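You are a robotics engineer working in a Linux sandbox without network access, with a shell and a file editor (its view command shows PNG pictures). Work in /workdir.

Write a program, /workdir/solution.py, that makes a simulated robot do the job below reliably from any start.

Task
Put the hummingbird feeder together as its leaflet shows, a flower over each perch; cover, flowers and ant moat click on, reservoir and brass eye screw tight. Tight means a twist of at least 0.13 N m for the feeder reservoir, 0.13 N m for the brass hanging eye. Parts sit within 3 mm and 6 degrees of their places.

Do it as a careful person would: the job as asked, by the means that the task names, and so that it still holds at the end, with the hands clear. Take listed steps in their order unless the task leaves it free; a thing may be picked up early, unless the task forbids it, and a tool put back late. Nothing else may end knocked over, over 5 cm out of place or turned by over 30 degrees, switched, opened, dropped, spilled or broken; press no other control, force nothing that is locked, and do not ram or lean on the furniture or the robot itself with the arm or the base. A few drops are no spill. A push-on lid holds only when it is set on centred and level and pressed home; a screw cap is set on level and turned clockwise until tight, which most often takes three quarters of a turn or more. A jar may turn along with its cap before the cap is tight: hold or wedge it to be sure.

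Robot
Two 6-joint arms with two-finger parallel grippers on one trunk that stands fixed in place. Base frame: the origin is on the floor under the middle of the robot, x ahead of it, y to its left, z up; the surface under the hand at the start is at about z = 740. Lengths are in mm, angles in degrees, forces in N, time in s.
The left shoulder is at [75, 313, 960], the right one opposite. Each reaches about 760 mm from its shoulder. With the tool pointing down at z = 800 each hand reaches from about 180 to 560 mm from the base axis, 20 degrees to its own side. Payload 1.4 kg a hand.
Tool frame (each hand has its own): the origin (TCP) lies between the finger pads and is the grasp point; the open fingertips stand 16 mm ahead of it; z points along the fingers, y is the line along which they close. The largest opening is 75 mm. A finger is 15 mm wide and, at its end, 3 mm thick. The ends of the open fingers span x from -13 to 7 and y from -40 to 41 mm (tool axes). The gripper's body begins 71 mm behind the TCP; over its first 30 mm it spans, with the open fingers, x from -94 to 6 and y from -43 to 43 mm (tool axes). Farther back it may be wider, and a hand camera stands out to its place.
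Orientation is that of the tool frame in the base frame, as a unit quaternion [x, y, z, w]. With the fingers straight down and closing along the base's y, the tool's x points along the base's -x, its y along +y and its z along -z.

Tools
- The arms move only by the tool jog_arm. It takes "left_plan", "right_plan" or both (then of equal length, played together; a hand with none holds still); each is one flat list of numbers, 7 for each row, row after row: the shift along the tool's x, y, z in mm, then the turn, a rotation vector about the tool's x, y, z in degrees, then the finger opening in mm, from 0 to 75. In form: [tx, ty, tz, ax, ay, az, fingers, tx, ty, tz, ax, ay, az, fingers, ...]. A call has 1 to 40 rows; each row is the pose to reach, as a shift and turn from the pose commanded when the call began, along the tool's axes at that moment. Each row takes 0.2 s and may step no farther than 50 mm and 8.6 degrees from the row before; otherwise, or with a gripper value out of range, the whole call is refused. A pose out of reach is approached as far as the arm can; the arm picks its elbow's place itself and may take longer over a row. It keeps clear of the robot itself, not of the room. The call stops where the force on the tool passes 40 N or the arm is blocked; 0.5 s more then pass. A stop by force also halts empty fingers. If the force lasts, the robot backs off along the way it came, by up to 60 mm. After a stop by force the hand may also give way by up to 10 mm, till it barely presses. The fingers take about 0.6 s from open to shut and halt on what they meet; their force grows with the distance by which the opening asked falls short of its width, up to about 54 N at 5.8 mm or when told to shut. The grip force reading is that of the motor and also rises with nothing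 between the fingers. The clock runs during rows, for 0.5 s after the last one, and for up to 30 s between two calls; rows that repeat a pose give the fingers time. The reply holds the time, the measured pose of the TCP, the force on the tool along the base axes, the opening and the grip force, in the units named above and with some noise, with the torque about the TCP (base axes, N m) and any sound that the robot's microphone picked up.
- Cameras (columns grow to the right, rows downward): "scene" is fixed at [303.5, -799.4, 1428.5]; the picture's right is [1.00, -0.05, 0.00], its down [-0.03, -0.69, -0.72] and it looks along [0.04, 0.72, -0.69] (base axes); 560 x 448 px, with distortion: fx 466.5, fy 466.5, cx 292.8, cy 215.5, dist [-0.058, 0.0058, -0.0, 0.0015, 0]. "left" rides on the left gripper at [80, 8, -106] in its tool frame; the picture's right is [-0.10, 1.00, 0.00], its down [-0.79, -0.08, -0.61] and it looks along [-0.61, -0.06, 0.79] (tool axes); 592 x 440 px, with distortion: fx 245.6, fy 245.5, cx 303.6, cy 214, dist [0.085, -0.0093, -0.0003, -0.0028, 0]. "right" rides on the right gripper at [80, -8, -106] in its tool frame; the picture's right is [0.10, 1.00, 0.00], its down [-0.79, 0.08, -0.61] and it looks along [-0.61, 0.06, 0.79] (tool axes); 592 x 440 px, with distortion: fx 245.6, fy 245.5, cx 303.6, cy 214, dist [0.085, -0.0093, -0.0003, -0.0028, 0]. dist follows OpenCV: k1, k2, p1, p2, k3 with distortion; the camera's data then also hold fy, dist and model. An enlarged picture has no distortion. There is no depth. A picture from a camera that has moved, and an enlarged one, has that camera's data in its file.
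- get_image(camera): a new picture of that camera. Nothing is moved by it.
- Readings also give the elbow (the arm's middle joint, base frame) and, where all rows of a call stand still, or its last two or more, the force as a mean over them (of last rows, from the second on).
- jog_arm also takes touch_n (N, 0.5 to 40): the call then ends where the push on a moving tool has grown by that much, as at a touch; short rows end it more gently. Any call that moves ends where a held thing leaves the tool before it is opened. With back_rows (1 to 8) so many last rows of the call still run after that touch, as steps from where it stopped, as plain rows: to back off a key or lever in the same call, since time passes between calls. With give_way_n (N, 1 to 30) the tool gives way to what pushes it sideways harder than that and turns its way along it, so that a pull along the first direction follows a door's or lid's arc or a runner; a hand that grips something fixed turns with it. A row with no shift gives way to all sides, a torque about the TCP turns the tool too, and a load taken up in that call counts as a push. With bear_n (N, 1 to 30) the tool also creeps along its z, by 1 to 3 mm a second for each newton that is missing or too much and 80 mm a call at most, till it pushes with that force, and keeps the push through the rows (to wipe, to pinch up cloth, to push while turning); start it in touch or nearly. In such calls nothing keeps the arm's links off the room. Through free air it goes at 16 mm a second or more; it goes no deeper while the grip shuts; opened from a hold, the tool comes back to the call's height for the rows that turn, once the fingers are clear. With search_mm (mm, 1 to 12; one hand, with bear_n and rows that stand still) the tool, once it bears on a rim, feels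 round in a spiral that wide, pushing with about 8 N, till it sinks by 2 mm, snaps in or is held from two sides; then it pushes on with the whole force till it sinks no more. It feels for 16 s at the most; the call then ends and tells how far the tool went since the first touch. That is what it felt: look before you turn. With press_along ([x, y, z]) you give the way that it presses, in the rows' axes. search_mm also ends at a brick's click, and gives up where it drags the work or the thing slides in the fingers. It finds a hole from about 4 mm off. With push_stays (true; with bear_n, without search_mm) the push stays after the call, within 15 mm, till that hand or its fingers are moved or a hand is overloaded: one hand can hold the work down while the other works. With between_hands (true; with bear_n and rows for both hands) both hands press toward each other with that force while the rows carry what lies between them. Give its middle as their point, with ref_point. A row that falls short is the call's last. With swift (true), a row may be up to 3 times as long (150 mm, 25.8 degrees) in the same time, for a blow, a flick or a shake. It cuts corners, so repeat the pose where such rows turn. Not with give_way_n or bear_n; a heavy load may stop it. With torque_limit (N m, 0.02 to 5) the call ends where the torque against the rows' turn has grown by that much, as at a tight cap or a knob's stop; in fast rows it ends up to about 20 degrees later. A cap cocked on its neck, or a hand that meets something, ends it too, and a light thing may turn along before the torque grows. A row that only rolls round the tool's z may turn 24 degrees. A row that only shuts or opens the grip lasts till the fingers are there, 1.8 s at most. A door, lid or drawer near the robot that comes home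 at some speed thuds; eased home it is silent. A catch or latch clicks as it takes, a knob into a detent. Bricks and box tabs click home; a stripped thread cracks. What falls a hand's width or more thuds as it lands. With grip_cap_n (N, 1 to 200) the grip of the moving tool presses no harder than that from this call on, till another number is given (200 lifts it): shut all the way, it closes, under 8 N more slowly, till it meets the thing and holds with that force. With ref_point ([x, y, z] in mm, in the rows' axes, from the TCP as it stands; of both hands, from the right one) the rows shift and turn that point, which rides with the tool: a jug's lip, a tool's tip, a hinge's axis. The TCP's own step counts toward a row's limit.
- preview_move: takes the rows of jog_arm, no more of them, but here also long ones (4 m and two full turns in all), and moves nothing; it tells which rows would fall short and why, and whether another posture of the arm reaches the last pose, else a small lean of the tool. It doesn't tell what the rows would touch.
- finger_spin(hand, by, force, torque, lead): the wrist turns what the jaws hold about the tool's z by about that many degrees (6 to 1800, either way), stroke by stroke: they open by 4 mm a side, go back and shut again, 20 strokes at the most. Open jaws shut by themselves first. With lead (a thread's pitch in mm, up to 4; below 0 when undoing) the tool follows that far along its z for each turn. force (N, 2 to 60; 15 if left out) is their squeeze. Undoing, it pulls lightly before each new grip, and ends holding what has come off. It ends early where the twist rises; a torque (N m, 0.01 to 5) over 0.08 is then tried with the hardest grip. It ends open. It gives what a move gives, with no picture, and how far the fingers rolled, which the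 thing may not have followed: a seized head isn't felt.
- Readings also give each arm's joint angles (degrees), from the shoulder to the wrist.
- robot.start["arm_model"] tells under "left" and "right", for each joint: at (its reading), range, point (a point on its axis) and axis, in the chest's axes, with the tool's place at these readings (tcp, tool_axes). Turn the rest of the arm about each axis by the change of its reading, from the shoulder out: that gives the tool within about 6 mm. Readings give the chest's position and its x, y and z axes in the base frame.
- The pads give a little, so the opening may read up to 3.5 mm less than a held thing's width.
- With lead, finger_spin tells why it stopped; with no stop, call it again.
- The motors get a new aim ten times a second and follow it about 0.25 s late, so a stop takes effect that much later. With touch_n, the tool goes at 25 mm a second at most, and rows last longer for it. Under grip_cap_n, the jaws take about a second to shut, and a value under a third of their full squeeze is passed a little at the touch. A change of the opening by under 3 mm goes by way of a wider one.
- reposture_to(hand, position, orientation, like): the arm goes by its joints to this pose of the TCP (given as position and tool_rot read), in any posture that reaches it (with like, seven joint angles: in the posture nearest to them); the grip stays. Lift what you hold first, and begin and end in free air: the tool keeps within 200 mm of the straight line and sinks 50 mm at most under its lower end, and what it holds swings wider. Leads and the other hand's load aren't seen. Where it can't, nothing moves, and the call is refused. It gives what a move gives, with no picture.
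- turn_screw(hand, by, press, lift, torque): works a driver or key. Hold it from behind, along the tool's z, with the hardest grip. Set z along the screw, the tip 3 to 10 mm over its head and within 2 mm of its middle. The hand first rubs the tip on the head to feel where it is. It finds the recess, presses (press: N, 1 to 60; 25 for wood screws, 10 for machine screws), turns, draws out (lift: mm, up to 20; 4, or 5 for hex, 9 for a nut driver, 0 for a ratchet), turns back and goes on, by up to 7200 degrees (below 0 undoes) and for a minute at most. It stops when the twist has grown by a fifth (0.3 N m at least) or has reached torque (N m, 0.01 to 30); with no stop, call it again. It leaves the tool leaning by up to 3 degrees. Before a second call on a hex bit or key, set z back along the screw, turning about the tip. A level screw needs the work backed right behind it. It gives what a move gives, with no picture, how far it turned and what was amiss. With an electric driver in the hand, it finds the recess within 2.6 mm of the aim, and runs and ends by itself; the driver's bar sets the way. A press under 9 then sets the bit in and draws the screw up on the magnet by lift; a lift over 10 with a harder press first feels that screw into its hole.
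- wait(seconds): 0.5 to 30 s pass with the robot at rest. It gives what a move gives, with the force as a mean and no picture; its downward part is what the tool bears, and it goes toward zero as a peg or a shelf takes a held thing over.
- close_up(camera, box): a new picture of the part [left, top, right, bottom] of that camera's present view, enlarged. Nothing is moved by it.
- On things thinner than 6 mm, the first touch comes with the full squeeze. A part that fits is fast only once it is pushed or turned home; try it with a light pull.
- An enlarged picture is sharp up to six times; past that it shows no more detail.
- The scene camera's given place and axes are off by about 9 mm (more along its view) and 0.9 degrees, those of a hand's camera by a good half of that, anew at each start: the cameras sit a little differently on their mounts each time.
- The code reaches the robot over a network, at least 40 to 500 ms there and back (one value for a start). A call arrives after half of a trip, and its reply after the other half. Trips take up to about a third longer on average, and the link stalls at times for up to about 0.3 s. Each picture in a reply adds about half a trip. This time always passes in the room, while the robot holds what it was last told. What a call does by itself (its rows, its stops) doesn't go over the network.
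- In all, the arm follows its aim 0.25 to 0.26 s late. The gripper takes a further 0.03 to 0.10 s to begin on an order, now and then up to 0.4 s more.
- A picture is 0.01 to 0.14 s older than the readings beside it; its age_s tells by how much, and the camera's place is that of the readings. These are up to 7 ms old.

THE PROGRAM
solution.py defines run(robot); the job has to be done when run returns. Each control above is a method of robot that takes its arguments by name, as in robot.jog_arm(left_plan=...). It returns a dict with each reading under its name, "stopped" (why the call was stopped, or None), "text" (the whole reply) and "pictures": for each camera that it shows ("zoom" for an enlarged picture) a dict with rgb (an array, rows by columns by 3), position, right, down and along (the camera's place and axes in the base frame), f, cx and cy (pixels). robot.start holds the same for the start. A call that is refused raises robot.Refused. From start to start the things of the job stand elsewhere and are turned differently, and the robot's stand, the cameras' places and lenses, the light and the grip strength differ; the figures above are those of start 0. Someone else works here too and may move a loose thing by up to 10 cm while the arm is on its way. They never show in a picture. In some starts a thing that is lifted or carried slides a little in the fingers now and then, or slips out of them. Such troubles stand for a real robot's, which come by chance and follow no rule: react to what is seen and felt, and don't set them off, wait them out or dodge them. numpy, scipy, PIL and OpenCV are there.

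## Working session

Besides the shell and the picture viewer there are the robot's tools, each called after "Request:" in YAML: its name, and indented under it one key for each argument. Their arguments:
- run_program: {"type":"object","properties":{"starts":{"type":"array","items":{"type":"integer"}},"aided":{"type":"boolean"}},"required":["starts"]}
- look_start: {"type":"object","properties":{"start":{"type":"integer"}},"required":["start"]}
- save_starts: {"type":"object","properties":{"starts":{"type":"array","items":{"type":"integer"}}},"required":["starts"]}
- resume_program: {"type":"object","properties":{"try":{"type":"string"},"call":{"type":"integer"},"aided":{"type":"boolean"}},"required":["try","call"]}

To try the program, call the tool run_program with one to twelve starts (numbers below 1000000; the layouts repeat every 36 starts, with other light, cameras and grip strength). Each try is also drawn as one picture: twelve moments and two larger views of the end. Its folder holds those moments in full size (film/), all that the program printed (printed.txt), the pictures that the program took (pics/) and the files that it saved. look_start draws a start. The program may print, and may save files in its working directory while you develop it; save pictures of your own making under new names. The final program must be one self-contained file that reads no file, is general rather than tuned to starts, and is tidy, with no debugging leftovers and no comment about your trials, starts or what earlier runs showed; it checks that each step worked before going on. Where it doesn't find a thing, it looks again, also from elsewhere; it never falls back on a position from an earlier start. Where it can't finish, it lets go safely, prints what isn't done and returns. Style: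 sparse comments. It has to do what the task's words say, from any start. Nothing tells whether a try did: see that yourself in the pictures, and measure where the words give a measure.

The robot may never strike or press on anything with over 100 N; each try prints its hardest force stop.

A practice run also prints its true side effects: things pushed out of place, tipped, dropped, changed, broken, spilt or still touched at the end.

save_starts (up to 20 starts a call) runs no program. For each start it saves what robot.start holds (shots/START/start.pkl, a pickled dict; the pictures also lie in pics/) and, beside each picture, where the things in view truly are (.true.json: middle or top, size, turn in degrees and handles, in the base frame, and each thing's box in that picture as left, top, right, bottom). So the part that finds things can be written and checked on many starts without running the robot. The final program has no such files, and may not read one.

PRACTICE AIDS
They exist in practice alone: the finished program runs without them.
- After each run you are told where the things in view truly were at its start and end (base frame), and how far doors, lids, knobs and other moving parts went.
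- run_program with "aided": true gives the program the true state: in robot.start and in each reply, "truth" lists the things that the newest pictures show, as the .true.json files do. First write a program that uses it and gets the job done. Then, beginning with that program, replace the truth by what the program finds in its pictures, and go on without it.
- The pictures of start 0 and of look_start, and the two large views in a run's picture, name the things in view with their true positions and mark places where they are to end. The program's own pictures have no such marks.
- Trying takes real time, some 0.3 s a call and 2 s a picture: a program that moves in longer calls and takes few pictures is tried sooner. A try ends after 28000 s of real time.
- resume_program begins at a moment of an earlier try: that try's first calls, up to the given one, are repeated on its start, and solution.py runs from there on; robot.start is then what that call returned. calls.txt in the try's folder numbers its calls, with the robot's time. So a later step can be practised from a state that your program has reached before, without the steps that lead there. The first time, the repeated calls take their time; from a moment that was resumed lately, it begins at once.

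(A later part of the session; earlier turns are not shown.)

```bash
cd /workdir; ls; wc -l src/*.py exp/dev*.py; cat src/a_geom.py src/c_parts.py src/e_kin.py
```

```text
exp
mont.py
pics
runs
shots
solution.py
src
start0
tmp
   105 src/a_geom.py
   121 src/b_mesh.py
   118 src/c_parts.py
   228 src/d_vision.py
    66 src/e_kin.py
   219 src/f_arm.py
   111 src/g_world.py
   205 src/h_find.py
   370 src/i_plan.py
   261 src/j_cell.py
   155 src/k_hands.py
   320 src/l_job.py
    95 exp/dev.py
     1 exp/devmod.py
  2375 total
"""Assembles the hummingbird feeder in the order of its leaflet.

Lengths are in mm and angles in degrees. A pose is a 4 x 4 matrix in the base frame.
"""
import collections
import contextlib
import functools
import itertools
import re

import cv2
import numpy as np
from scipy.spatial import ConvexHull
from scipy.spatial.transform import Rotation

TABLE = 740.0
UP = np.array([0.0, 0.0, 1.0])
DOWN = np.diag([-1.0, 1.0, -1.0])
HANDS = ("left", "right")
norm = np.linalg.norm


# ---------------------------------------------------------------- poses

def rot(vector):
    return cv2.Rodrigues(np.radians(np.asarray(vector, float)))[0]


def rot_x(angle):
    return rot([angle, 0, 0])


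def rot_y(angle):
    return rot([0, angle, 0])


def rot_z(angle):
    return rot([0, 0, angle])


def rotvec(R):
    return Rotation.from_matrix(R).as_rotvec(degrees=True)


def pose(R=None, p=(0, 0, 0)):
    T = np.eye(4)
    if R is not None:
        T[:3, :3] = R
    T[:3, 3] = p
    return T


def inv(T):
    return pose(T[:3, :3].T, -T[:3, :3].T @ T[:3, 3])


def apply(T, points):
    return np.asarray(points, float) @ T[:3, :3].T + T[:3, 3]


def shifted(T, by):
    T = T.copy()
    T[..., :3, 3] += by
    return T


def raised(T, by):
    return shifted(T, UP * by)


def nudged(T, d):
    """T shifted by d[:3] and turned about its own origin by d[3:]."""
    return pose(rot(d[3:]) @ T[:3, :3], T[:3, 3] + d[:3])


def gap(A, B):
    """The nudge that takes A to B."""
    return np.r_[B[:3, 3] - A[:3, 3], rotvec(B[:3, :3] @ A[:3, :3].T)]


def unit(v):
    return v / (norm(v, axis=-1, keepdims=True) + 1e-12)


def wrap(angle, period=360.0):
    return (angle + period / 2) % period - period / 2


def heading(v):
    return np.degrees(np.arctan2(v[1], v[0]))


def angle_between(a, b):
    return np.degrees(np.arccos(np.clip(unit(a) @ unit(b), -1, 1)))


def swing(a, b):
    """The shortest rotation that takes direction a to direction b."""
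    return rot(unit(np.cross(a, b)) * angle_between(a, b))


def levelled(T):
    return pose(swing(T[:3, 2], UP) @ T[:3, :3], T[:3, 3])


# ---------------------------------------------------------------- the parts

QUARTERS = [pose(rot_z(a)) for a in (0, 90, 180, 270)]


def square(x, half, z):
    return [(x - half, -half, z), (x + half, -half, z), (x + half, half, z), (x - half, half, z)]


SHAPES = {
    "base": Shape("red", [lathe([(0, 0), (59, 0), (59, 28), (55.8, 28)] + arc(53.8, 5, 2, 0, -90) + [(0, 3)], 72)]
                  + [placed(box((57.5, 79.5), (-10.5, 10.5), (0, 16.5)), T) for T in QUARTERS],
                  [apply(T, square(69, 4.5, 16.5)) for T in QUARTERS]),
    "cover": Shape("red", [lathe([(7.9, 0), (55, 0), (55, 7.2), (59.5, 7.2), (59.5, 10.3), (57, 12.5), (21, 12.5),
                                  (21, 33), (15.4, 33), (15.4, 14.9), (7.9, 14.9), (7.9, 0)], 72)],
                   [apply(T, circle(5, 12.5, 41, 20)) for T in QUARTERS]),
    "perch": Shape("green", [box((-6.9, 6.9), (-6.9, 6.9), (0, 13.8), 1.4), box((-4.05, 4.05), (-4.05, 4.05), (-11.5, 2), 0.8),
                             box((0, 35), (-2.85, 2.85), (3, 8.7), 1.2),
                             placed(lathe(arc(0, -12, 3, -90, 0) + arc(0, 12, 3, 0, 90), 12), pose(rot_x(90), (35, 0, 5.8)))],
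                   creases=False),
    "flower": Shape("yellow", [lathe([(0, 0), (3.5, 0), (4.5, 1), (4.5, 9), (9, 9), (10.5, 12.5, 0.4), (11.3, 15.3, 2),
                                      (13, 20.9, 1.6), (12.9, 21, 1.6), (2, 16.9), (0, 16.9)], 48, 6)],
                    [circle(2, 17.2, n=12)]),
    "gasket": Shape("black", [lathe([(8, 0), (14.5, 0), (14.5, 5.6), (8, 5.6), (8, 0)])]),
    "reservoir": Shape("clear", [lathe([(0, 0), (14.2, 0), (14.2, 19.3), (27.7, 39.2)] + arc(22.1, 109.1, 5.6, 0, 90)
                                       + [(8, 114.7), (8, 124), (0, 124)])],
                       [circle(28, z, n=48) for z in (53.8, 73.5, 93.3)]),
    "moat": Shape("red", [lathe([(0, 0), (16, 0), (16, 12), (23.1, 12), (26.5, 34), (23.4, 34), (20.5, 14), (7, 14),
                                 (7, 34), (3, 34), (3, 41), (2, 42), (0, 42)])]),
    "eye": Shape("brass", [lathe([(0, 0), (8.85, 0), (8.85, 10), (4, 13), (0, 13)], 32),
                           placed(lathe(arc(11.8, 0, 2.35, -180, 180, 11), 32), pose(rot_x(90), (0, 0, 26)))]),
}


def fingers(width, length=5):
    """The two fingers in the tool's frame."""
    levels = ((16, 3.9, -6.4, 0, 0, 1.5, 1.7), (12.9, 7, -9.8, 0, 0, 1.8, 2), (-14.1, 7.3, -32, 0.2, 0.6, 6.4, 6.5),
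              (-37.7, 7.4, -57.9, 2.5, 3.5, 16, 18), (-62, 7.4, -100, 3, 3.5, 27, 27))
    V = np.array([(x, width / 2 + y, z) for z, front, back, a, b, c, d in levels[:length]
                  for x, y in ((front, a), (front, c), (back, d), (back, b))])
    F = [(0, 1, 2), (0, 2, 3)]
    for k, i in itertools.product(range(0, len(V) - 4, 4), range(4)):
        j = (i + 1) % 4
        F += [(k + i, k + 4 + j, k + j), (k + i, k + 4 + i, k + 4 + j)]
    F = np.array(F)
    return Shape("dark", [(V, F), (V * (1, -1, 1), F[:, ::-1])], creases=False)


PALM = Shape("dark", [box((-100, 9), (-62, 62), (-100, -60))])


class Tube:
    def __init__(self, outer, low, high, inner=None):
        self.radii = (-outer if inner is None else inner, outer)
        self.span = np.array([self.radii, (low, high)], float)

    def distance(self, p):
        return distance_to_span(np.stack([np.hypot(p[..., 0], p[..., 1]), p[..., 2]], -1), self.span)


class Block:
    def __init__(self, xs, ys, zs, R=np.eye(3)):
        self.span, self.R = np.array([xs, ys, zs], float), R

    def distance(self, p):
        return distance_to_span(p @ self.R, self.span)


def distance_to_span(p, span):
    d = np.maximum(span[:, 0] - p, p - span[:, 1])
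    return norm(np.maximum(d, 0), axis=-1) + np.minimum(d.max(-1), 0)


SOLIDS = {
    "base": [Tube(59, 0, 28, 55.8), Tube(59, 0, 3)]
            + [Block((57, 79.5), (-10.5, 10.5), (0, 16.5), T[:3, :3]) for T in QUARTERS],
    "cover": [Tube(59.5, 0, 12.5), Tube(21, 0, 33, 15.4)],
    "perch": [Block((-7, 7), (-7, 7), (0, 14)), Block((-4, 4), (-4, 4), (-12, 0)),
              Block((0, 35), (-3, 3), (3, 9)), Block((32, 38), (-15, 15), (3, 9))],
    "flower": [Tube(4.5, 0, 9), Tube(11, 9, 15), Tube(14, 15, 21)],
    "gasket": [Tube(14.5, 0, 5.6)],
    "reservoir": [Tube(14.2, 0, 20), Tube(21, 20, 30), Tube(28, 30, 115), Tube(8, 115, 124)],
    "moat": [Tube(16, 0, 12), Tube(26.5, 12, 34), Tube(3, 34, 42)],
    "eye": [Tube(9, 0, 12), Block((-14.2, 14.2), (-2.4, 2.4), (12, 40.2))],
    "board": [Block((-125, 125), (-75, 75), (0, 14)), Block((-123, 123), (-61, 61), (0, 19))],
    "stand": [Tube(36, 0, 17)],
    "robot": [Block((-300, 156), (-432, 432), (76, 138))]
             + [Block((-20, 150), (y - 80, y + 80), (100, 300)) for y in (-300, 300)],
    "leaflet": [Block((-4, 200), (-212, 212), (0, 330), rot_y(36))],
}
EXTENTS = {kind: max(norm(np.abs(solid.span).max(1)) for solid in solids) for kind, solids in SOLIDS.items()}
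COUNTS = {"base": 1, "cover": 1, "perch": 4, "flower": 4, "gasket": 1, "reservoir": 1, "moat": 1, "eye": 1}
# The turn about its own axis after which a part looks the same; 0 for any turn.
SYMMETRY = {"base": 90, "cover": 90, "perch": 360, "flower": 60, "gasket": 0, "reservoir": 0, "moat": 0, "eye": 180}
ORDER = ("cover", "perch", "flower", "gasket", "reservoir", "moat", "eye")
# The steps in which a part may be turned on its seat.
TURN_STEPS = {"cover": 90, "perch": 360, "flower": 20, "gasket": 15, "reservoir": 15, "moat": 15, "eye": 10}
# What each part goes on, and where.
SEATS = {
    "cover": ("base", [pose(p=(0, 0, 21.2))]),
    "perch": ("base", [T @ pose(p=(69, 0, 16.5)) for T in QUARTERS]),
    "flower": ("cover", [T @ pose(p=(41, 0, 3.3)) for T in QUARTERS]),
    "gasket": ("cover", [pose(p=(0, 0, 14))]),
    "reservoir": ("cover", [pose(p=(0, 0, 20))]),
    "moat": ("reservoir", [pose(p=(0, 0, 115))]),
    "eye": ("moat", [pose(p=(0, 0, 34))]),
}
# How far above its seat a part meets the rim of its hole.
ENTRY = {"cover": 6.8, "perch": 11.5, "flower": 9, "gasket": 19, "reservoir": 13, "moat": 9, "eye": 8}


def nearest_turn(kind, T, like):
    """Of the poses in which a part looks as it does at T, the one nearest to another."""
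    R = T[:3, :3].T @ like[:3, :3]
    turn = np.degrees(np.arctan2(R[1, 0] - R[0, 1], R[0, 0] + R[1, 1]))
    return T @ pose(rot_z(turn - (wrap(turn, SYMMETRY[kind]) if SYMMETRY[kind] else 0)))


# ---------------------------------------------------------------- kinematics

# The left arm; the right one is its mirror image. Per joint: the step to it, its axis and its sense.
SHOULDER = np.array([60.0, 300.0, 960.0])
LINKS = (((0, 0, 0), 2, -1), ((20, 0, 0), 1, 1), ((0, 0, 264), 1, 1),
         ((-60, 0, 245), 1, 1), ((0, 0, 74), 0, -1), ((0, 0, 0), 1, 1))
FLANGE = pose(rot_x(90), (44, -166.3, 0))
LIMITS = np.array([(-148, 173), (-88, 118), (2, 175), (-88, 88), (2, 178), (-118, 118)], float)
JOINTS = [0, 1, 3, 4, 5, 6]
MIRROR = {"left": np.ones(4), "right": np.array([1.0, -1.0, 1.0, 1.0])}


def spins(axis, angles):
    """Poses that turn about one coordinate axis."""
    a, i, j = np.radians(angles), (axis + 1) % 3, (axis + 2) % 3
    T = np.tile(np.eye(4), np.shape(a) + (1, 1))
    T[..., i, i] = T[..., j, j] = np.cos(a)
    T[..., j, i], T[..., i, j] = np.sin(a), -np.sin(a)
    return T


def forward(hand, q):
    """The tool's pose, and the joints' axes and places, for joint angles q[..., 6]."""
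    T, axes, places, m = pose(p=SHOULDER), [], [], MIRROR[hand]
    for j, (step, axis, sense) in enumerate(LINKS):
        turn = spins(axis, sense * q[..., j])
        turn[..., :3, 3] = step
        T = T @ turn
        axes.append(sense * T[..., :3, axis] * m[:3] * m[1])
        places.append(T[..., :3, 3] * m[:3])
    return T @ FLANGE * np.outer(m, m), np.stack(axes, -2), np.stack(places, -2)


def inverse(hand, T):
    """Joint angles for tool poses T[..., 4, 4], and how many degrees they keep from their limits."""
    m = MIRROR[hand]
    wrist = T * np.outer(m, m) @ inv(FLANGE)
    x, y, z = np.moveaxis(wrist[..., :3, 3] - SHOULDER, -1, 0)
    q0 = -np.degrees(np.arctan2(y, x))
    R = spins(2, q0) @ wrist
    pitch = np.arctan2(R[..., 0, 1], R[..., 2, 1]) + np.pi
    r, z = np.hypot(x, y) - 20 - 74 * np.sin(pitch), z - 74 * np.cos(pitch)
    upper, lower, kink = 264, np.hypot(60, 245), np.arctan2(60, 245)
    bend = np.arccos(np.clip((r * r + z * z - upper ** 2 - lower ** 2) / (2 * upper * lower), -1, 1))
    q1 = np.arctan2(r, z) - np.arctan2(lower * np.sin(bend), upper + lower * np.cos(bend))
    q = np.degrees(np.stack([np.radians(q0), q1, bend + kink, pitch - q1 - bend - kink,
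                             np.arccos(np.clip(R[..., 1, 1], -1, 1)), np.arctan2(-R[..., 1, 0], R[..., 1, 2])], -1))
    spare = np.minimum(q - LIMITS[:, 0], LIMITS[:, 1] - q).min(-1)
    return q, np.minimum(spare, np.minimum(np.degrees(bend) - 12, 70 - np.abs(q[..., 4] - 90)))


def leverage(axes, places, point):
    """The nudge at a point per degree about each axis, as columns."""
    return np.vstack([np.radians(np.cross(axes, point - places)).T, axes.T])


def gravity(hand, q):
    """The torque of the arm's own weight on each joint, in N m."""
    T, axes, places = forward(hand, q)
    hand_middle = T[..., :3, 3] + T[..., :3, :3] @ (-44, 0, -110)
    masses = ((1, 1.2, places[..., 1:3, :].mean(-2)), (2, 0.9, places[..., 2:4, :].mean(-2)),
              (4, 0.8, places[..., 4, :]), (5, 0.9, hand_middle))
    return sum(kg * (np.arange(6) <= last) * np.sum(np.cross(at[..., None, :] - places, -0.00981 * UP) * axes, -1)
               for last, kg, at in masses)
```

```bash
cd /workdir; cat src/f_arm.py src/g_world.py exp/devmod.py exp/dev.py
```

```text
# ---------------------------------------------------------------- the arms

# Per joint, in degrees: how far it trails its command, its least step, its play and its sag per N m.
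FRICTION = np.array([0.35, 1.35, 0.95, 1.1, 1.0, 0.8])
LEAST_STEP = np.array([0.1, 0.2, 0.2, 0.06, 0.06, 0.15])
PLAY = np.array([0.16, 0.065, 0.01, 0.03, 0.13, 0.08])
SAG = np.array([0, 0.025, 0, 0.55, 0.5, 0])
STIFFNESS = np.radians([80, 80, 80, 10, 10, 10])
# Spread of what differs from start to start: joint offsets, camera mount, shoulder mount.
ERROR_SPREAD = np.array([0.5, 0.6, 0.6, 2.4, 1.0, 2.4, 0.5, 0.5, 0.7, 0.2, 0.2, 0.2, 10, 6, 3, 0.45, 0.4, 0.1])


class Trouble(Exception):
    """A step did not work out."""


class Stuck(Trouble):
    """There is no plan for a step."""


def read_pose(reply, hand):
    return pose(Rotation.from_quat(reply[hand + "_tool_rot"]).as_matrix(), reply[hand + "_position"])


def between(A, B, share):
    return nudged(A, gap(A, B) * share)


class Arm:
    """One arm. q is what its motors read, aim what they were told, T where its tool truly is."""

    def __init__(self, call, hand, start):
        self.call, self.hand = call, hand
        self.side = MIRROR[hand][1]
        self.shoulder = SHOULDER * MIRROR[hand][:3]
        self.errors, self.play = np.zeros(18), np.zeros(6)
        self.q = self.aim = np.array(start[hand + "_joint angles"])[JOINTS]
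        self.lens = View(start["pictures"][hand])
        self.given_mount = self.mount = inv(read_pose(start, hand)) @ self.lens.T
        self.balance = np.ones(3)
        self.opening, self.load, self.held_width, self.lost = 75.0, None, 0.0, True
        self.read(start)

    def read(self, reply):
        q = np.array(reply[self.hand + "_joint angles"])[JOINTS]
        T, axes, places = forward(self.hand, q)
        weight = 1 / np.array([0.12, 0.12, 0.12, 0.05, 0.05, 0.05])
        slope = leverage(axes, places, T[:3, 3]) * weight[:, None]
        miss = gap(T, read_pose(reply, self.hand)) * weight
        self.moved_to(q + np.linalg.solve(slope.T @ slope + np.eye(6) / 0.04 ** 2, slope.T @ miss))
        self.width = reply[self.hand + "_width"]
        self.force = np.array(reply[self.hand + "_wrist_force"])
        self.torque = np.array(reply[self.hand + "_ft_torque"])

    def moved_to(self, q):
        self.play = np.clip(self.play + q - self.q, -PLAY, PLAY)
        self.q = q

    @property
    def stand(self):
        return nudged(pose(p=self.shoulder), self.errors[12:]) @ pose(p=-self.shoulder)

    @property
    def bent(self):
        return self.q + SAG * gravity(self.hand, self.q) - self.play

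    @property
    def T(self):
        return self.stand @ forward(self.hand, self.bent + self.errors[:6])[0]

    @property
    def eye(self):
        return nudged(self.mount, self.errors[6:12])

    def camera(self, bent):
        return self.stand @ forward(self.hand, bent + self.errors[:6])[0] @ self.eye

    def angles(self, T):
        """Motor angles for true poses, and their distance from the limits."""
        q, spare = inverse(self.hand, inv(self.stand) @ T)
        q = q - self.errors[:6] - SAG * gravity(self.hand, q)
        return q, np.minimum(spare + 2, np.minimum(q - LIMITS[:, 0], LIMITS[:, 1] - q).min(-1))

    def jump(self, q):
        """Goes by the joints through free air; this also makes the aim known again."""
        aim = q + FRICTION * np.clip((q - self.q) / 2, -1, 1)
        T = forward(self.hand, aim)[0]
        self.call("reposture_to", hand=self.hand, position=T[:3, 3].tolist(), like=np.insert(aim, 2, 0).tolist(),
                  orientation=Rotation.from_matrix(T[:3, :3]).as_quat().tolist())
        self.aim, self.lost = aim, False
        if np.abs(self.q - q).max() > 12:
            raise Trouble("the %s arm did not get there" % self.hand)

    def steer(self, aims, opening=None, **options):
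        """Sends the motors through these aims, one row each or more."""
        self.opening = self.opening if opening is None else float(np.clip(opening, 0, 75))
        if self.lost:
            self.jump(self.q)
        rows = [self.aim]
        for aim in aims:
            step = gap(*forward(self.hand, np.array([rows[-1], aim]))[0])
            rows += list(np.linspace(rows[-1], aim, int(max(norm(step[:3]) / 44, norm(step[3:]) / 8.2)) + 2)[1:])
        rows = rows[1:]
        while rows:
            batch, rows = rows[:20], rows[20:]
            steps = inv(forward(self.hand, self.aim)[0]) @ forward(self.hand, np.array(batch))[0]
            plan = [float(x) for D in steps for x in (*D[:3, 3], *rotvec(D[:3, :3]), self.opening)]
            reply = self.call("jog_arm", **{self.hand + "_plan": plan}, **options)
            self.aim = batch[-1]
            DEV.note("steer", hand=self.hand, n=DEV.n, aim=self.aim, q=self.q, rows=len(batch))  # dev
            if reply["stopped"]:
                self.aim, self.lost = self.q.copy(), "torque grew" not in reply["stopped"]
                if self.lost:
                    raise Trouble(reply["stopped"])
                break
        return reply

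    def follow(self, poses, opening=None, rest=0, force=0.0, tip=(0, 0, 0), **options):
        """Follows true poses, leading each joint by its friction, and by what it takes to bear down with a force."""
        path, spare = self.angles(np.array(poses))
        if spare.min() < 1.5:
            raise Trouble("out of the %s arm's reach" % self.hand)
        lead, aims = self.aim - self.q - self.bearing(self.q, force, tip), []
        for step, q in zip(np.diff(np.vstack([self.q - self.play, path]), axis=0), path):
            lead = np.clip(lead + 12 * step, -FRICTION - PLAY, FRICTION + PLAY)
            aims.append(q + lead + self.bearing(q, force, tip))
        return self.steer(aims + aims[-1:] * rest, opening, **options)

    def bearing(self, q, force, tip):
        """How far the joints must be led for a point of the tool to bear down with a force."""
        T, axes, places = forward(self.hand, q + self.errors[:6])
        return -force * np.cross(axes, apply(T, tip) - places)[:, 2] / 1000 / STIFFNESS

    def glide(self, T, pace=25.0, **options):
        """Goes straight to a true pose, pace mm a row."""
        now = self.T
        way = gap(now, T)
        n = int(max(norm(way[:3]) / pace, norm(way[3:]) / min(pace, 7.0))) + 1
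        return self.follow([between(now, T, (k + 1) / n) for k in range(n)], **options)

    def slopes(self, point):
        _, axes, places = forward(self.hand, self.bent + self.errors[:6])
        return leverage(axes, places, apply(inv(self.stand), point))

    def settle(self, T, near=1.0, tip=(0, 0, 0), tries=5, rise=0.5):
        """Works a point of the tool to within near of its goal; small errors are left to the wrist.

        With no weight on rise, it is only put on the arc along which the shoulder alone takes it there.
        """
        weight, before = np.array([1, 1, rise, 0.6, 0.6, 0.6]), self.q + 1
        for attempt in range(tries + 1):
            now = self.T @ pose(p=tip)
            miss, slope = gap(now, T @ pose(p=tip)), self.slopes(now[:3, 3])
            if not rise:
                arc = slope[:, 1] / slope[2, 1]
                miss, slope = miss - arc * miss[2], slope - np.outer(arc, slope[2])
            DEV.settle(self, attempt, miss)  # dev
            miss, slope = miss * weight, slope * weight[:, None]
            if (norm(miss[:3]) < near and norm(miss[3:]) < near + 0.7) or attempt == tries:
                return norm(miss[:3])
            choices = []
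            for free in itertools.product((0, 1), *[(0, 1)[:1 + (rise > 0)]] * 2, (0, 1), (0, 1), (0, 1)):
                step = np.linalg.solve((slope * free).T @ (slope * free) + 0.02 * np.eye(6), (slope * free).T @ miss)
                doubt = norm(slope * LEAST_STEP * free) ** 2
                choices.append((norm(miss - slope @ step) ** 2 + doubt, np.round(step, 6)))
            step = min(choices, key=lambda choice: choice[0])[1]
            sense, lag = np.sign(step), self.aim - self.q
            step = step + sense * PLAY - self.play * np.abs(sense)
            stuck = np.abs(self.q - before) < 0.3
            lead = sense * np.clip(lag * sense, FRICTION + 0.7 * LEAST_STEP, np.where(stuck, 2.5, 1.25) * FRICTION)
            before = self.q
            aim = self.q + np.where(sense == 0, 0.5 * lag, lead + step)
            self.steer([aim, aim])

    def dip(self, by, point):
        """Lowers a point of the tool, or lifts it, by the shoulder alone."""
        step, lag = -by / self.slopes(point)[2, 1], self.aim - self.q
        aim = self.q + 0.4 * np.clip(lag, -FRICTION, FRICTION)
        aim[1] = self.q[1] + np.sign(step) * np.clip(np.sign(step) * lag[1], FRICTION[1] + 0.2, 2.4)
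        return self.steer([aim + np.eye(6)[1] * step * share for share in (0, 0.33, 0.67, 1)])

    def push(self, force, tip, rows=4):
        """Bears straight down on what a point of the tool touches."""
        lead = self.bearing(self.q, force, tip)
        lead[:3] += np.clip(self.bearing(self.q, 4, tip), -FRICTION, FRICTION)[:3] * (force > 0)
        return self.steer(list(np.linspace(self.aim, self.q + lead, rows + 1)[1:]) + [self.q + lead])

    def grip(self, opening):
        self.rest(1, opening)

    def rest(self, rows, opening=None):
        self.steer([self.q if self.lost else self.aim] * rows, opening)

    def picture(self, box=None):
        """A picture of the hand's camera, or of a box in it, with the hand noted as hiding things."""
        if box is None:
            view = View(self.call("get_image", camera=self.hand)["pictures"][self.hand], self.balance)
        else:
            view = View(self.call("close_up", camera=self.hand, box=box)["pictures"]["zoom"], self.balance)
        self.moved_to(inverse(self.hand, view.T @ inv(self.given_mount))[0])
        view.T = self.T @ self.eye
        view.hand = [(fingers(max(self.width, 0)), inv(self.eye)), (PALM, inv(self.eye))]
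        view.unhide()
        view.arm, view.bent = self, self.bent
        DEV.view(view)  # dev
        return view

    def close_up(self, points, spare=6.0):
        """An enlarged picture that takes in these points and spare mm around them."""
        self.lens.T = self.T @ self.eye
        pixels = self.lens.project(points)
        spare = spare * self.lens.f / norm(np.mean(points, 0) - self.lens.T[:3, 3])
        low = np.clip(pixels.min(0) - spare, 0, self.lens.size)
        high = np.clip(pixels.max(0) + spare, 0, self.lens.size)
        size = np.minimum(max((high - low).max(), 130), self.lens.size)
        low = np.clip((low + high - size) / 2, 0, self.lens.size - size)
        return self.picture([int(x) for x in (*low, *(low + size))])


# ---------------------------------------------------------------- what is where

class Thing:
    """A part or an obstacle. Once fitted, it has a parent and a place on it."""

    def __init__(self, kind, T):
        self.kind, self.pose, self.shape = kind, T, SHAPES.get(kind)
        self.parent = self.hand = self.stay = None
        self.examined = self.firm = False
        self.failures, self.turned = [], 0.0

    @property
    def T(self):
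        carrier = self.hand or self.parent
        return self.pose if carrier is None else carrier.T @ self.pose

    @property
    def root(self):
        return self.parent.root if self.parent else self

    def rides_on(self, other):
        return self is other or self.parent is not None and self.parent.rides_on(other)

    @property
    def middle(self):
        return apply(self.T, self.shape.middle)

    def put(self, T, parent=None, hand=None):
        carrier = hand or parent
        self.parent, self.hand = parent, hand
        self.pose = T if carrier is None else inv(carrier.T) @ T

    def distance(self, points):
        local = apply(inv(self.T), points)
        return np.min([solid.distance(local) for solid in SOLIDS[self.kind]], 0)


class Stay:
    """A part standing level at one place, with the sightings of it there. Only the base shows its turn well."""

    def __init__(self, kind, T):
        self.kind, self.T, self.sightings = kind, T, []

    def add(self, view, found):
        turn = heading(self.T[:, 0]) - heading(found.T[:, 0])
        T = found.T @ pose(rot_z(turn - wrap(turn, 90) * (self.kind == "base")))
        floor = np.diag([0.4, 0.4, 0.4, 0.2, 0.2, 0.2 if self.kind == "base" else 99]) ** 2
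        info = np.linalg.inv(np.linalg.inv(found.info + 1e-6 * np.eye(6)) + floor)
        self.sightings.append((view.arm, view.bent, inv(view.T) @ T, info))


def calibrate(arms, stays, rounds=3):
    """Finds the arms' errors that make all sightings agree with each other and with the table."""
    size = 18 * len(arms)
    for _ in range(rounds):
        H = np.diag(np.tile(ERROR_SPREAD, len(arms)) ** -2.0)
        g = -H @ np.concatenate([arm.errors for arm in arms])
        eliminated = []
        for stay in stays:
            own = np.diag([1e-6, 1e-6, 6, 100, 100, 1e-4])
            pull = own @ np.r_[0, 0, TABLE - stay.T[2, 3], gap(stay.T, levelled(stay.T))[3:]]
            cross = np.zeros((6, size))
            for arm, bent, seen, info in stay.sightings:
                tool, axes, places = forward(arm.hand, bent + arm.errors[:6])
                stand = arm.stand
                camera = stand @ tool @ arm.eye
                miss, at, R = gap(stay.T, camera @ seen), stay.T[:3, 3], tool[:3, :3]
                slope, k = np.zeros((6, size)), 18 * arms.index(arm)
                slope[:, k:k + 18] = np.hstack([leverage(axes, apply(stand, places), at), np.vstack([R, 0 * R]),
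                                                leverage(R.T, camera[:3, 3], at), np.eye(6)[:, :3],
                                                leverage(np.eye(3), arm.shoulder, at)])
                W = info / np.sqrt(1 + miss @ info @ miss / 12)
                H += slope.T @ W @ slope
                g -= slope.T @ W @ miss
                own, pull, cross = own + W, pull + W @ miss, cross + W @ slope
            free, tied = np.linalg.solve(own, pull), np.linalg.solve(own, cross)
            H -= cross.T @ tied
            g += cross.T @ free
            eliminated.append((free, tied))
        step = np.linalg.solve(H, g)
        for k, arm in enumerate(arms):
            arm.errors = arm.errors + step[18 * k:18 * k + 18]
        for stay, (free, tied) in zip(stays, eliminated):
            stay.T = nudged(stay.T, free + tied @ step)


def colour_balance(view):
    """Gains that give the table its usual colour."""
    grid = np.array(list(itertools.product(range(330, 620, 10), range(-450, 450, 10), [TABLE])), float)
    pixels = view.project(grid[apply(inv(view.T), grid)[:, 2] > 20])
    rgb = view.sample(pixels[view.inside(pixels)][None])[0]
    rgb = rgb[rgb[:, 1] >= np.percentile(rgb[:, 1], 60)]
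    return TABLE_COLOUR / np.median(rgb / rgb[:, 1:2], 0)


def find_mount(arm):
    """Finds where the camera sits by the outline of the fingers at three openings."""
    views, shapes = [], []
    for opening in (40, 0, 75):
        arm.grip(opening)
        view = arm.picture([150, 130, 450, 355])
        view.T, view.screens = arm.given_mount, []
        views.append(view)
        shapes.append(fingers(max(arm.width, 0), 4))
    best = max((fit(views, shapes, pose(p=(x, y, 0)), 8, (8, 8, 8, 0.3, 0.3, 0.3), 9)
                for x in (-5, 5) for y in (-5, 5)), key=lambda found: found.score)
    DEV.say("mount", arm.hand, gap(np.eye(4), best.T), round(best.score, 2))  # dev
    arm.mount = inv(best.T) @ arm.given_mount
    return best.score


exec(open('/workdir/exp/dev.py').read())
import os; os.environ['OPENBLAS_NUM_THREADS']='1'
import sys,pickle,time,glob,json
sys.path.insert(0,'/workdir/exp'); sys.path.insert(0,'/workdir')
PIXEL_ORIGIN=-0.5; EDGE_BIAS=0.25
class _Dev:
    n=0; t=0; f=None; truth={}
    def log(s,name,k,r):
        s.n+=1; s.t=r.get('time',s.t)
        if s.f is None: s.f=open('log.pkl','wb')
        if r.get('heard'): s.say('HEARD',r['heard'])
        if r.get('pictures'):
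            for t in r.get('truth',[]): s.seen[t['name'],tuple(t['centre'])]=thing_of(t)
        q=dict(r); q['pictures']={c:{a:b for a,b in p.items() if a!='rgb'} for c,p in r.get('pictures',{}).items()}
        pickle.dump((name,k,q),s.f); s.f.flush()
    def note(s,tag,**k):
        if s.f: pickle.dump(('note',tag,k),s.f); s.f.flush()
    def settle(s,arm,i,miss): s.note('settle',i=i,miss=miss,q=arm.q,aim=arm.aim,hand=arm.hand)
    def text(s,r): return ' | '.join(l for l in r['text'].split('\n') if not l.startswith(('left_','right_','chest','time','right joints','left joints')))
    quiet=False
    def route(s,arm,spare,ends,n):
        if spare<0 or ends<5: s.say('route',arm.hand,'spare %.1f ends %.1f stops %d'%(spare,ends,n))
    def fit(s,view,shape,T0,found,tag,quiet=False):
        if not (quiet or s.quiet): s.say('fit',tag,'score %.2f shown %.2f'%(found.score,found.shown),gap(T0,found.T))
        os.makedirs('dbg',exist_ok=True); cv2.imwrite('dbg/%03d_%s.jpg'%(view.call,tag.replace(' ','_')),draw(view,shape,found.T,txt='%d %s %.2f'%(view.call,tag,found.score)))
    def view(s,v): v.call=s.n; s.note('view',call=s.n,T=v.T,bent=v.bent,hand=v.arm.hand,tool=v.arm.T,width=v.arm.width)
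    def save(s,cell,name='state'):
        r=cell.robot; cell.robot=None; cs=[a.call for a in cell.arms]
        for a in cell.arms: a.call=None
        pickle.dump((s.n,cell),open('%s_%d.pkl'%(name,s.n),'wb')); cell.robot=r
        for a,c in zip(cell.arms,cs): a.call=c
    def load(s,robot,f):
        s.n,cell=pickle.load(open('/workdir/runs/'+f,'rb')); cell.robot=robot
        for a in cell.arms: a.call=cell.call
        return cell
    out=None
    def say(s,*a): print('[%d %.0fs %.0fc]'%(s.n,s.t,time.process_time()),*a,file=s.out or sys.stdout,flush=True)
    def plan(s,part,p,via): s.say('plan',part.kind,part.middle.round(),'tilt %.0f'%angle_between(part.T[:3,2],UP),'cost %.1f'%p.cost,p.arm.hand,'lean',p.grasp.lean,'w',p.grasp.width,'open',p.opening,'tool %.0f > %.0f'%(angle_between((part.T@p.grasp.T)[:3,2],-UP),angle_between((p.goal@p.grasp.T)[:3,2],-UP)),'VIA %s'%p.goal[:2,3].round() if via else '')
    def survey(s,c):
        out=[]
        for t in c.things:
            u=[x for x in s.seen.values() if x.kind==t.kind]
            if u and not t.parent: m=lambda x: x.middle if x.shape else x.T[:3,3]; out.append('%s %.0f'%(t.kind[:3],min(norm(m(t)-m(x)) for x in u)))
        s.say('survey errors',' '.join(out)); s.save(c)
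    def trouble(s,c,t):
        import traceback; s.say('TROUBLE',t,' < '.join('%s:%d'%(x.name,x.lineno) for x in traceback.extract_tb(t.__traceback__)[::-1][:6])); s.save(c)
    seen={}
DEV=_Dev()
for _f in sorted(glob.glob('/workdir/src/*.py')): exec(compile(open(_f).read(),_f,'exec'))
cv2.setNumThreads(1); np.set_printoptions(precision=2,suppress=True,linewidth=170)
def draw(view,shape,T,im=None,txt='',gain=1.25):
    if im is None: im=np.clip(view.rgb[:,:,::-1]*gain,0,255).astype(np.uint8).copy()
    o=Outline(view,shape,T,5)
    for u,ou in zip(view.project(apply(T,o.points)),o.outer): cv2.circle(im,(int(u[0]*8+.5),int(u[1]*8+.5)),11,(255,0,0) if ou else (255,255,0),-1,cv2.LINE_AA,3)
    if txt: cv2.putText(im,txt,(4,28),0,0.9,(255,255,255),2)
    return im
NAMES={'feeder base':'base','feeder cover':'cover','perch':'perch','feeder flower':'flower','rubber gasket':'gasket','ant moat':'moat','brass hanging eye':'eye','feeder reservoir':'reservoir','drying board':'board','bottle stand':'stand','feeder leaflet':'leaflet'}
def thing_of(t):
    k=NAMES[t['name']]; c=np.array(t['centre']); R=rot_z(t['yaw'])
    if k=='leaflet': R=rot_z(t['yaw']+90); return Thing(k,pose(R,np.r_[c[:2]-96*R[:2,0],TABLE]))
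    if k not in SHAPES: return Thing(k,pose(R,np.r_[c[:2],TABLE]))
    if k=='perch': R=R@rot_y(23)
    if k=='flower': R=R@rot_z(30)
    return Thing(k,pose(R,c-R@SHAPES[k].middle))
def load_log(d):
    L=[]
    with open(d+'/log.pkl','rb') as f:
        while True:
            try: L.append(pickle.load(f))
            except Exception: return L
def guarded(f):
    def run(robot):
        DEV.out=open('say.txt','w')
        try: f(robot)
        except Exception as e:
            import traceback; DEV.say('CRASH',repr(e),' < '.join('%s:%d'%(x.name,x.lineno) for x in traceback.extract_tb(e.__traceback__)[::-1][:7]))
        DEV.say('end'); print('end',DEV.n,'calls %.0f s, cpu %.0f'%(DEV.t,time.process_time()))
    return run
def truth(c,arm,*kinds):
    r=c.call('get_image',camera=arm.hand)
    DEV.say('truth',[(NAMES[t['name']],t['centre'],t['yaw'],t.get('tilt')) for t in r['truth'] if NAMES[t['name']] in kinds])
def kinds(c,k): return [t for t in c.things if t.kind==k]
def load_views(d,n0=0):
    """call number -> (View as given, log record) for a run; n0 = calls repeated before it"""
    from PIL import Image
    files=sorted([f for f in glob.glob('/workdir/runs/'+d+'/pics/*.png') if not os.path.basename(f).startswith('000')],key=lambda f:int(os.path.basename(f).split('_')[0]))
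    out={}; n=n0; i=0
    for name,k,r in load_log('/workdir/runs/'+d):
        if name=='note': continue
        n+=1
        for cam,p in r.get('pictures',{}).items():
            out[n]=(files[i],p,r); i+=1
    return out
def view_of(rec,balance=1.0):
    from PIL import Image
    return View(dict(rec[1],rgb=np.array(Image.open(rec[0]).convert('RGB'))),balance)
```

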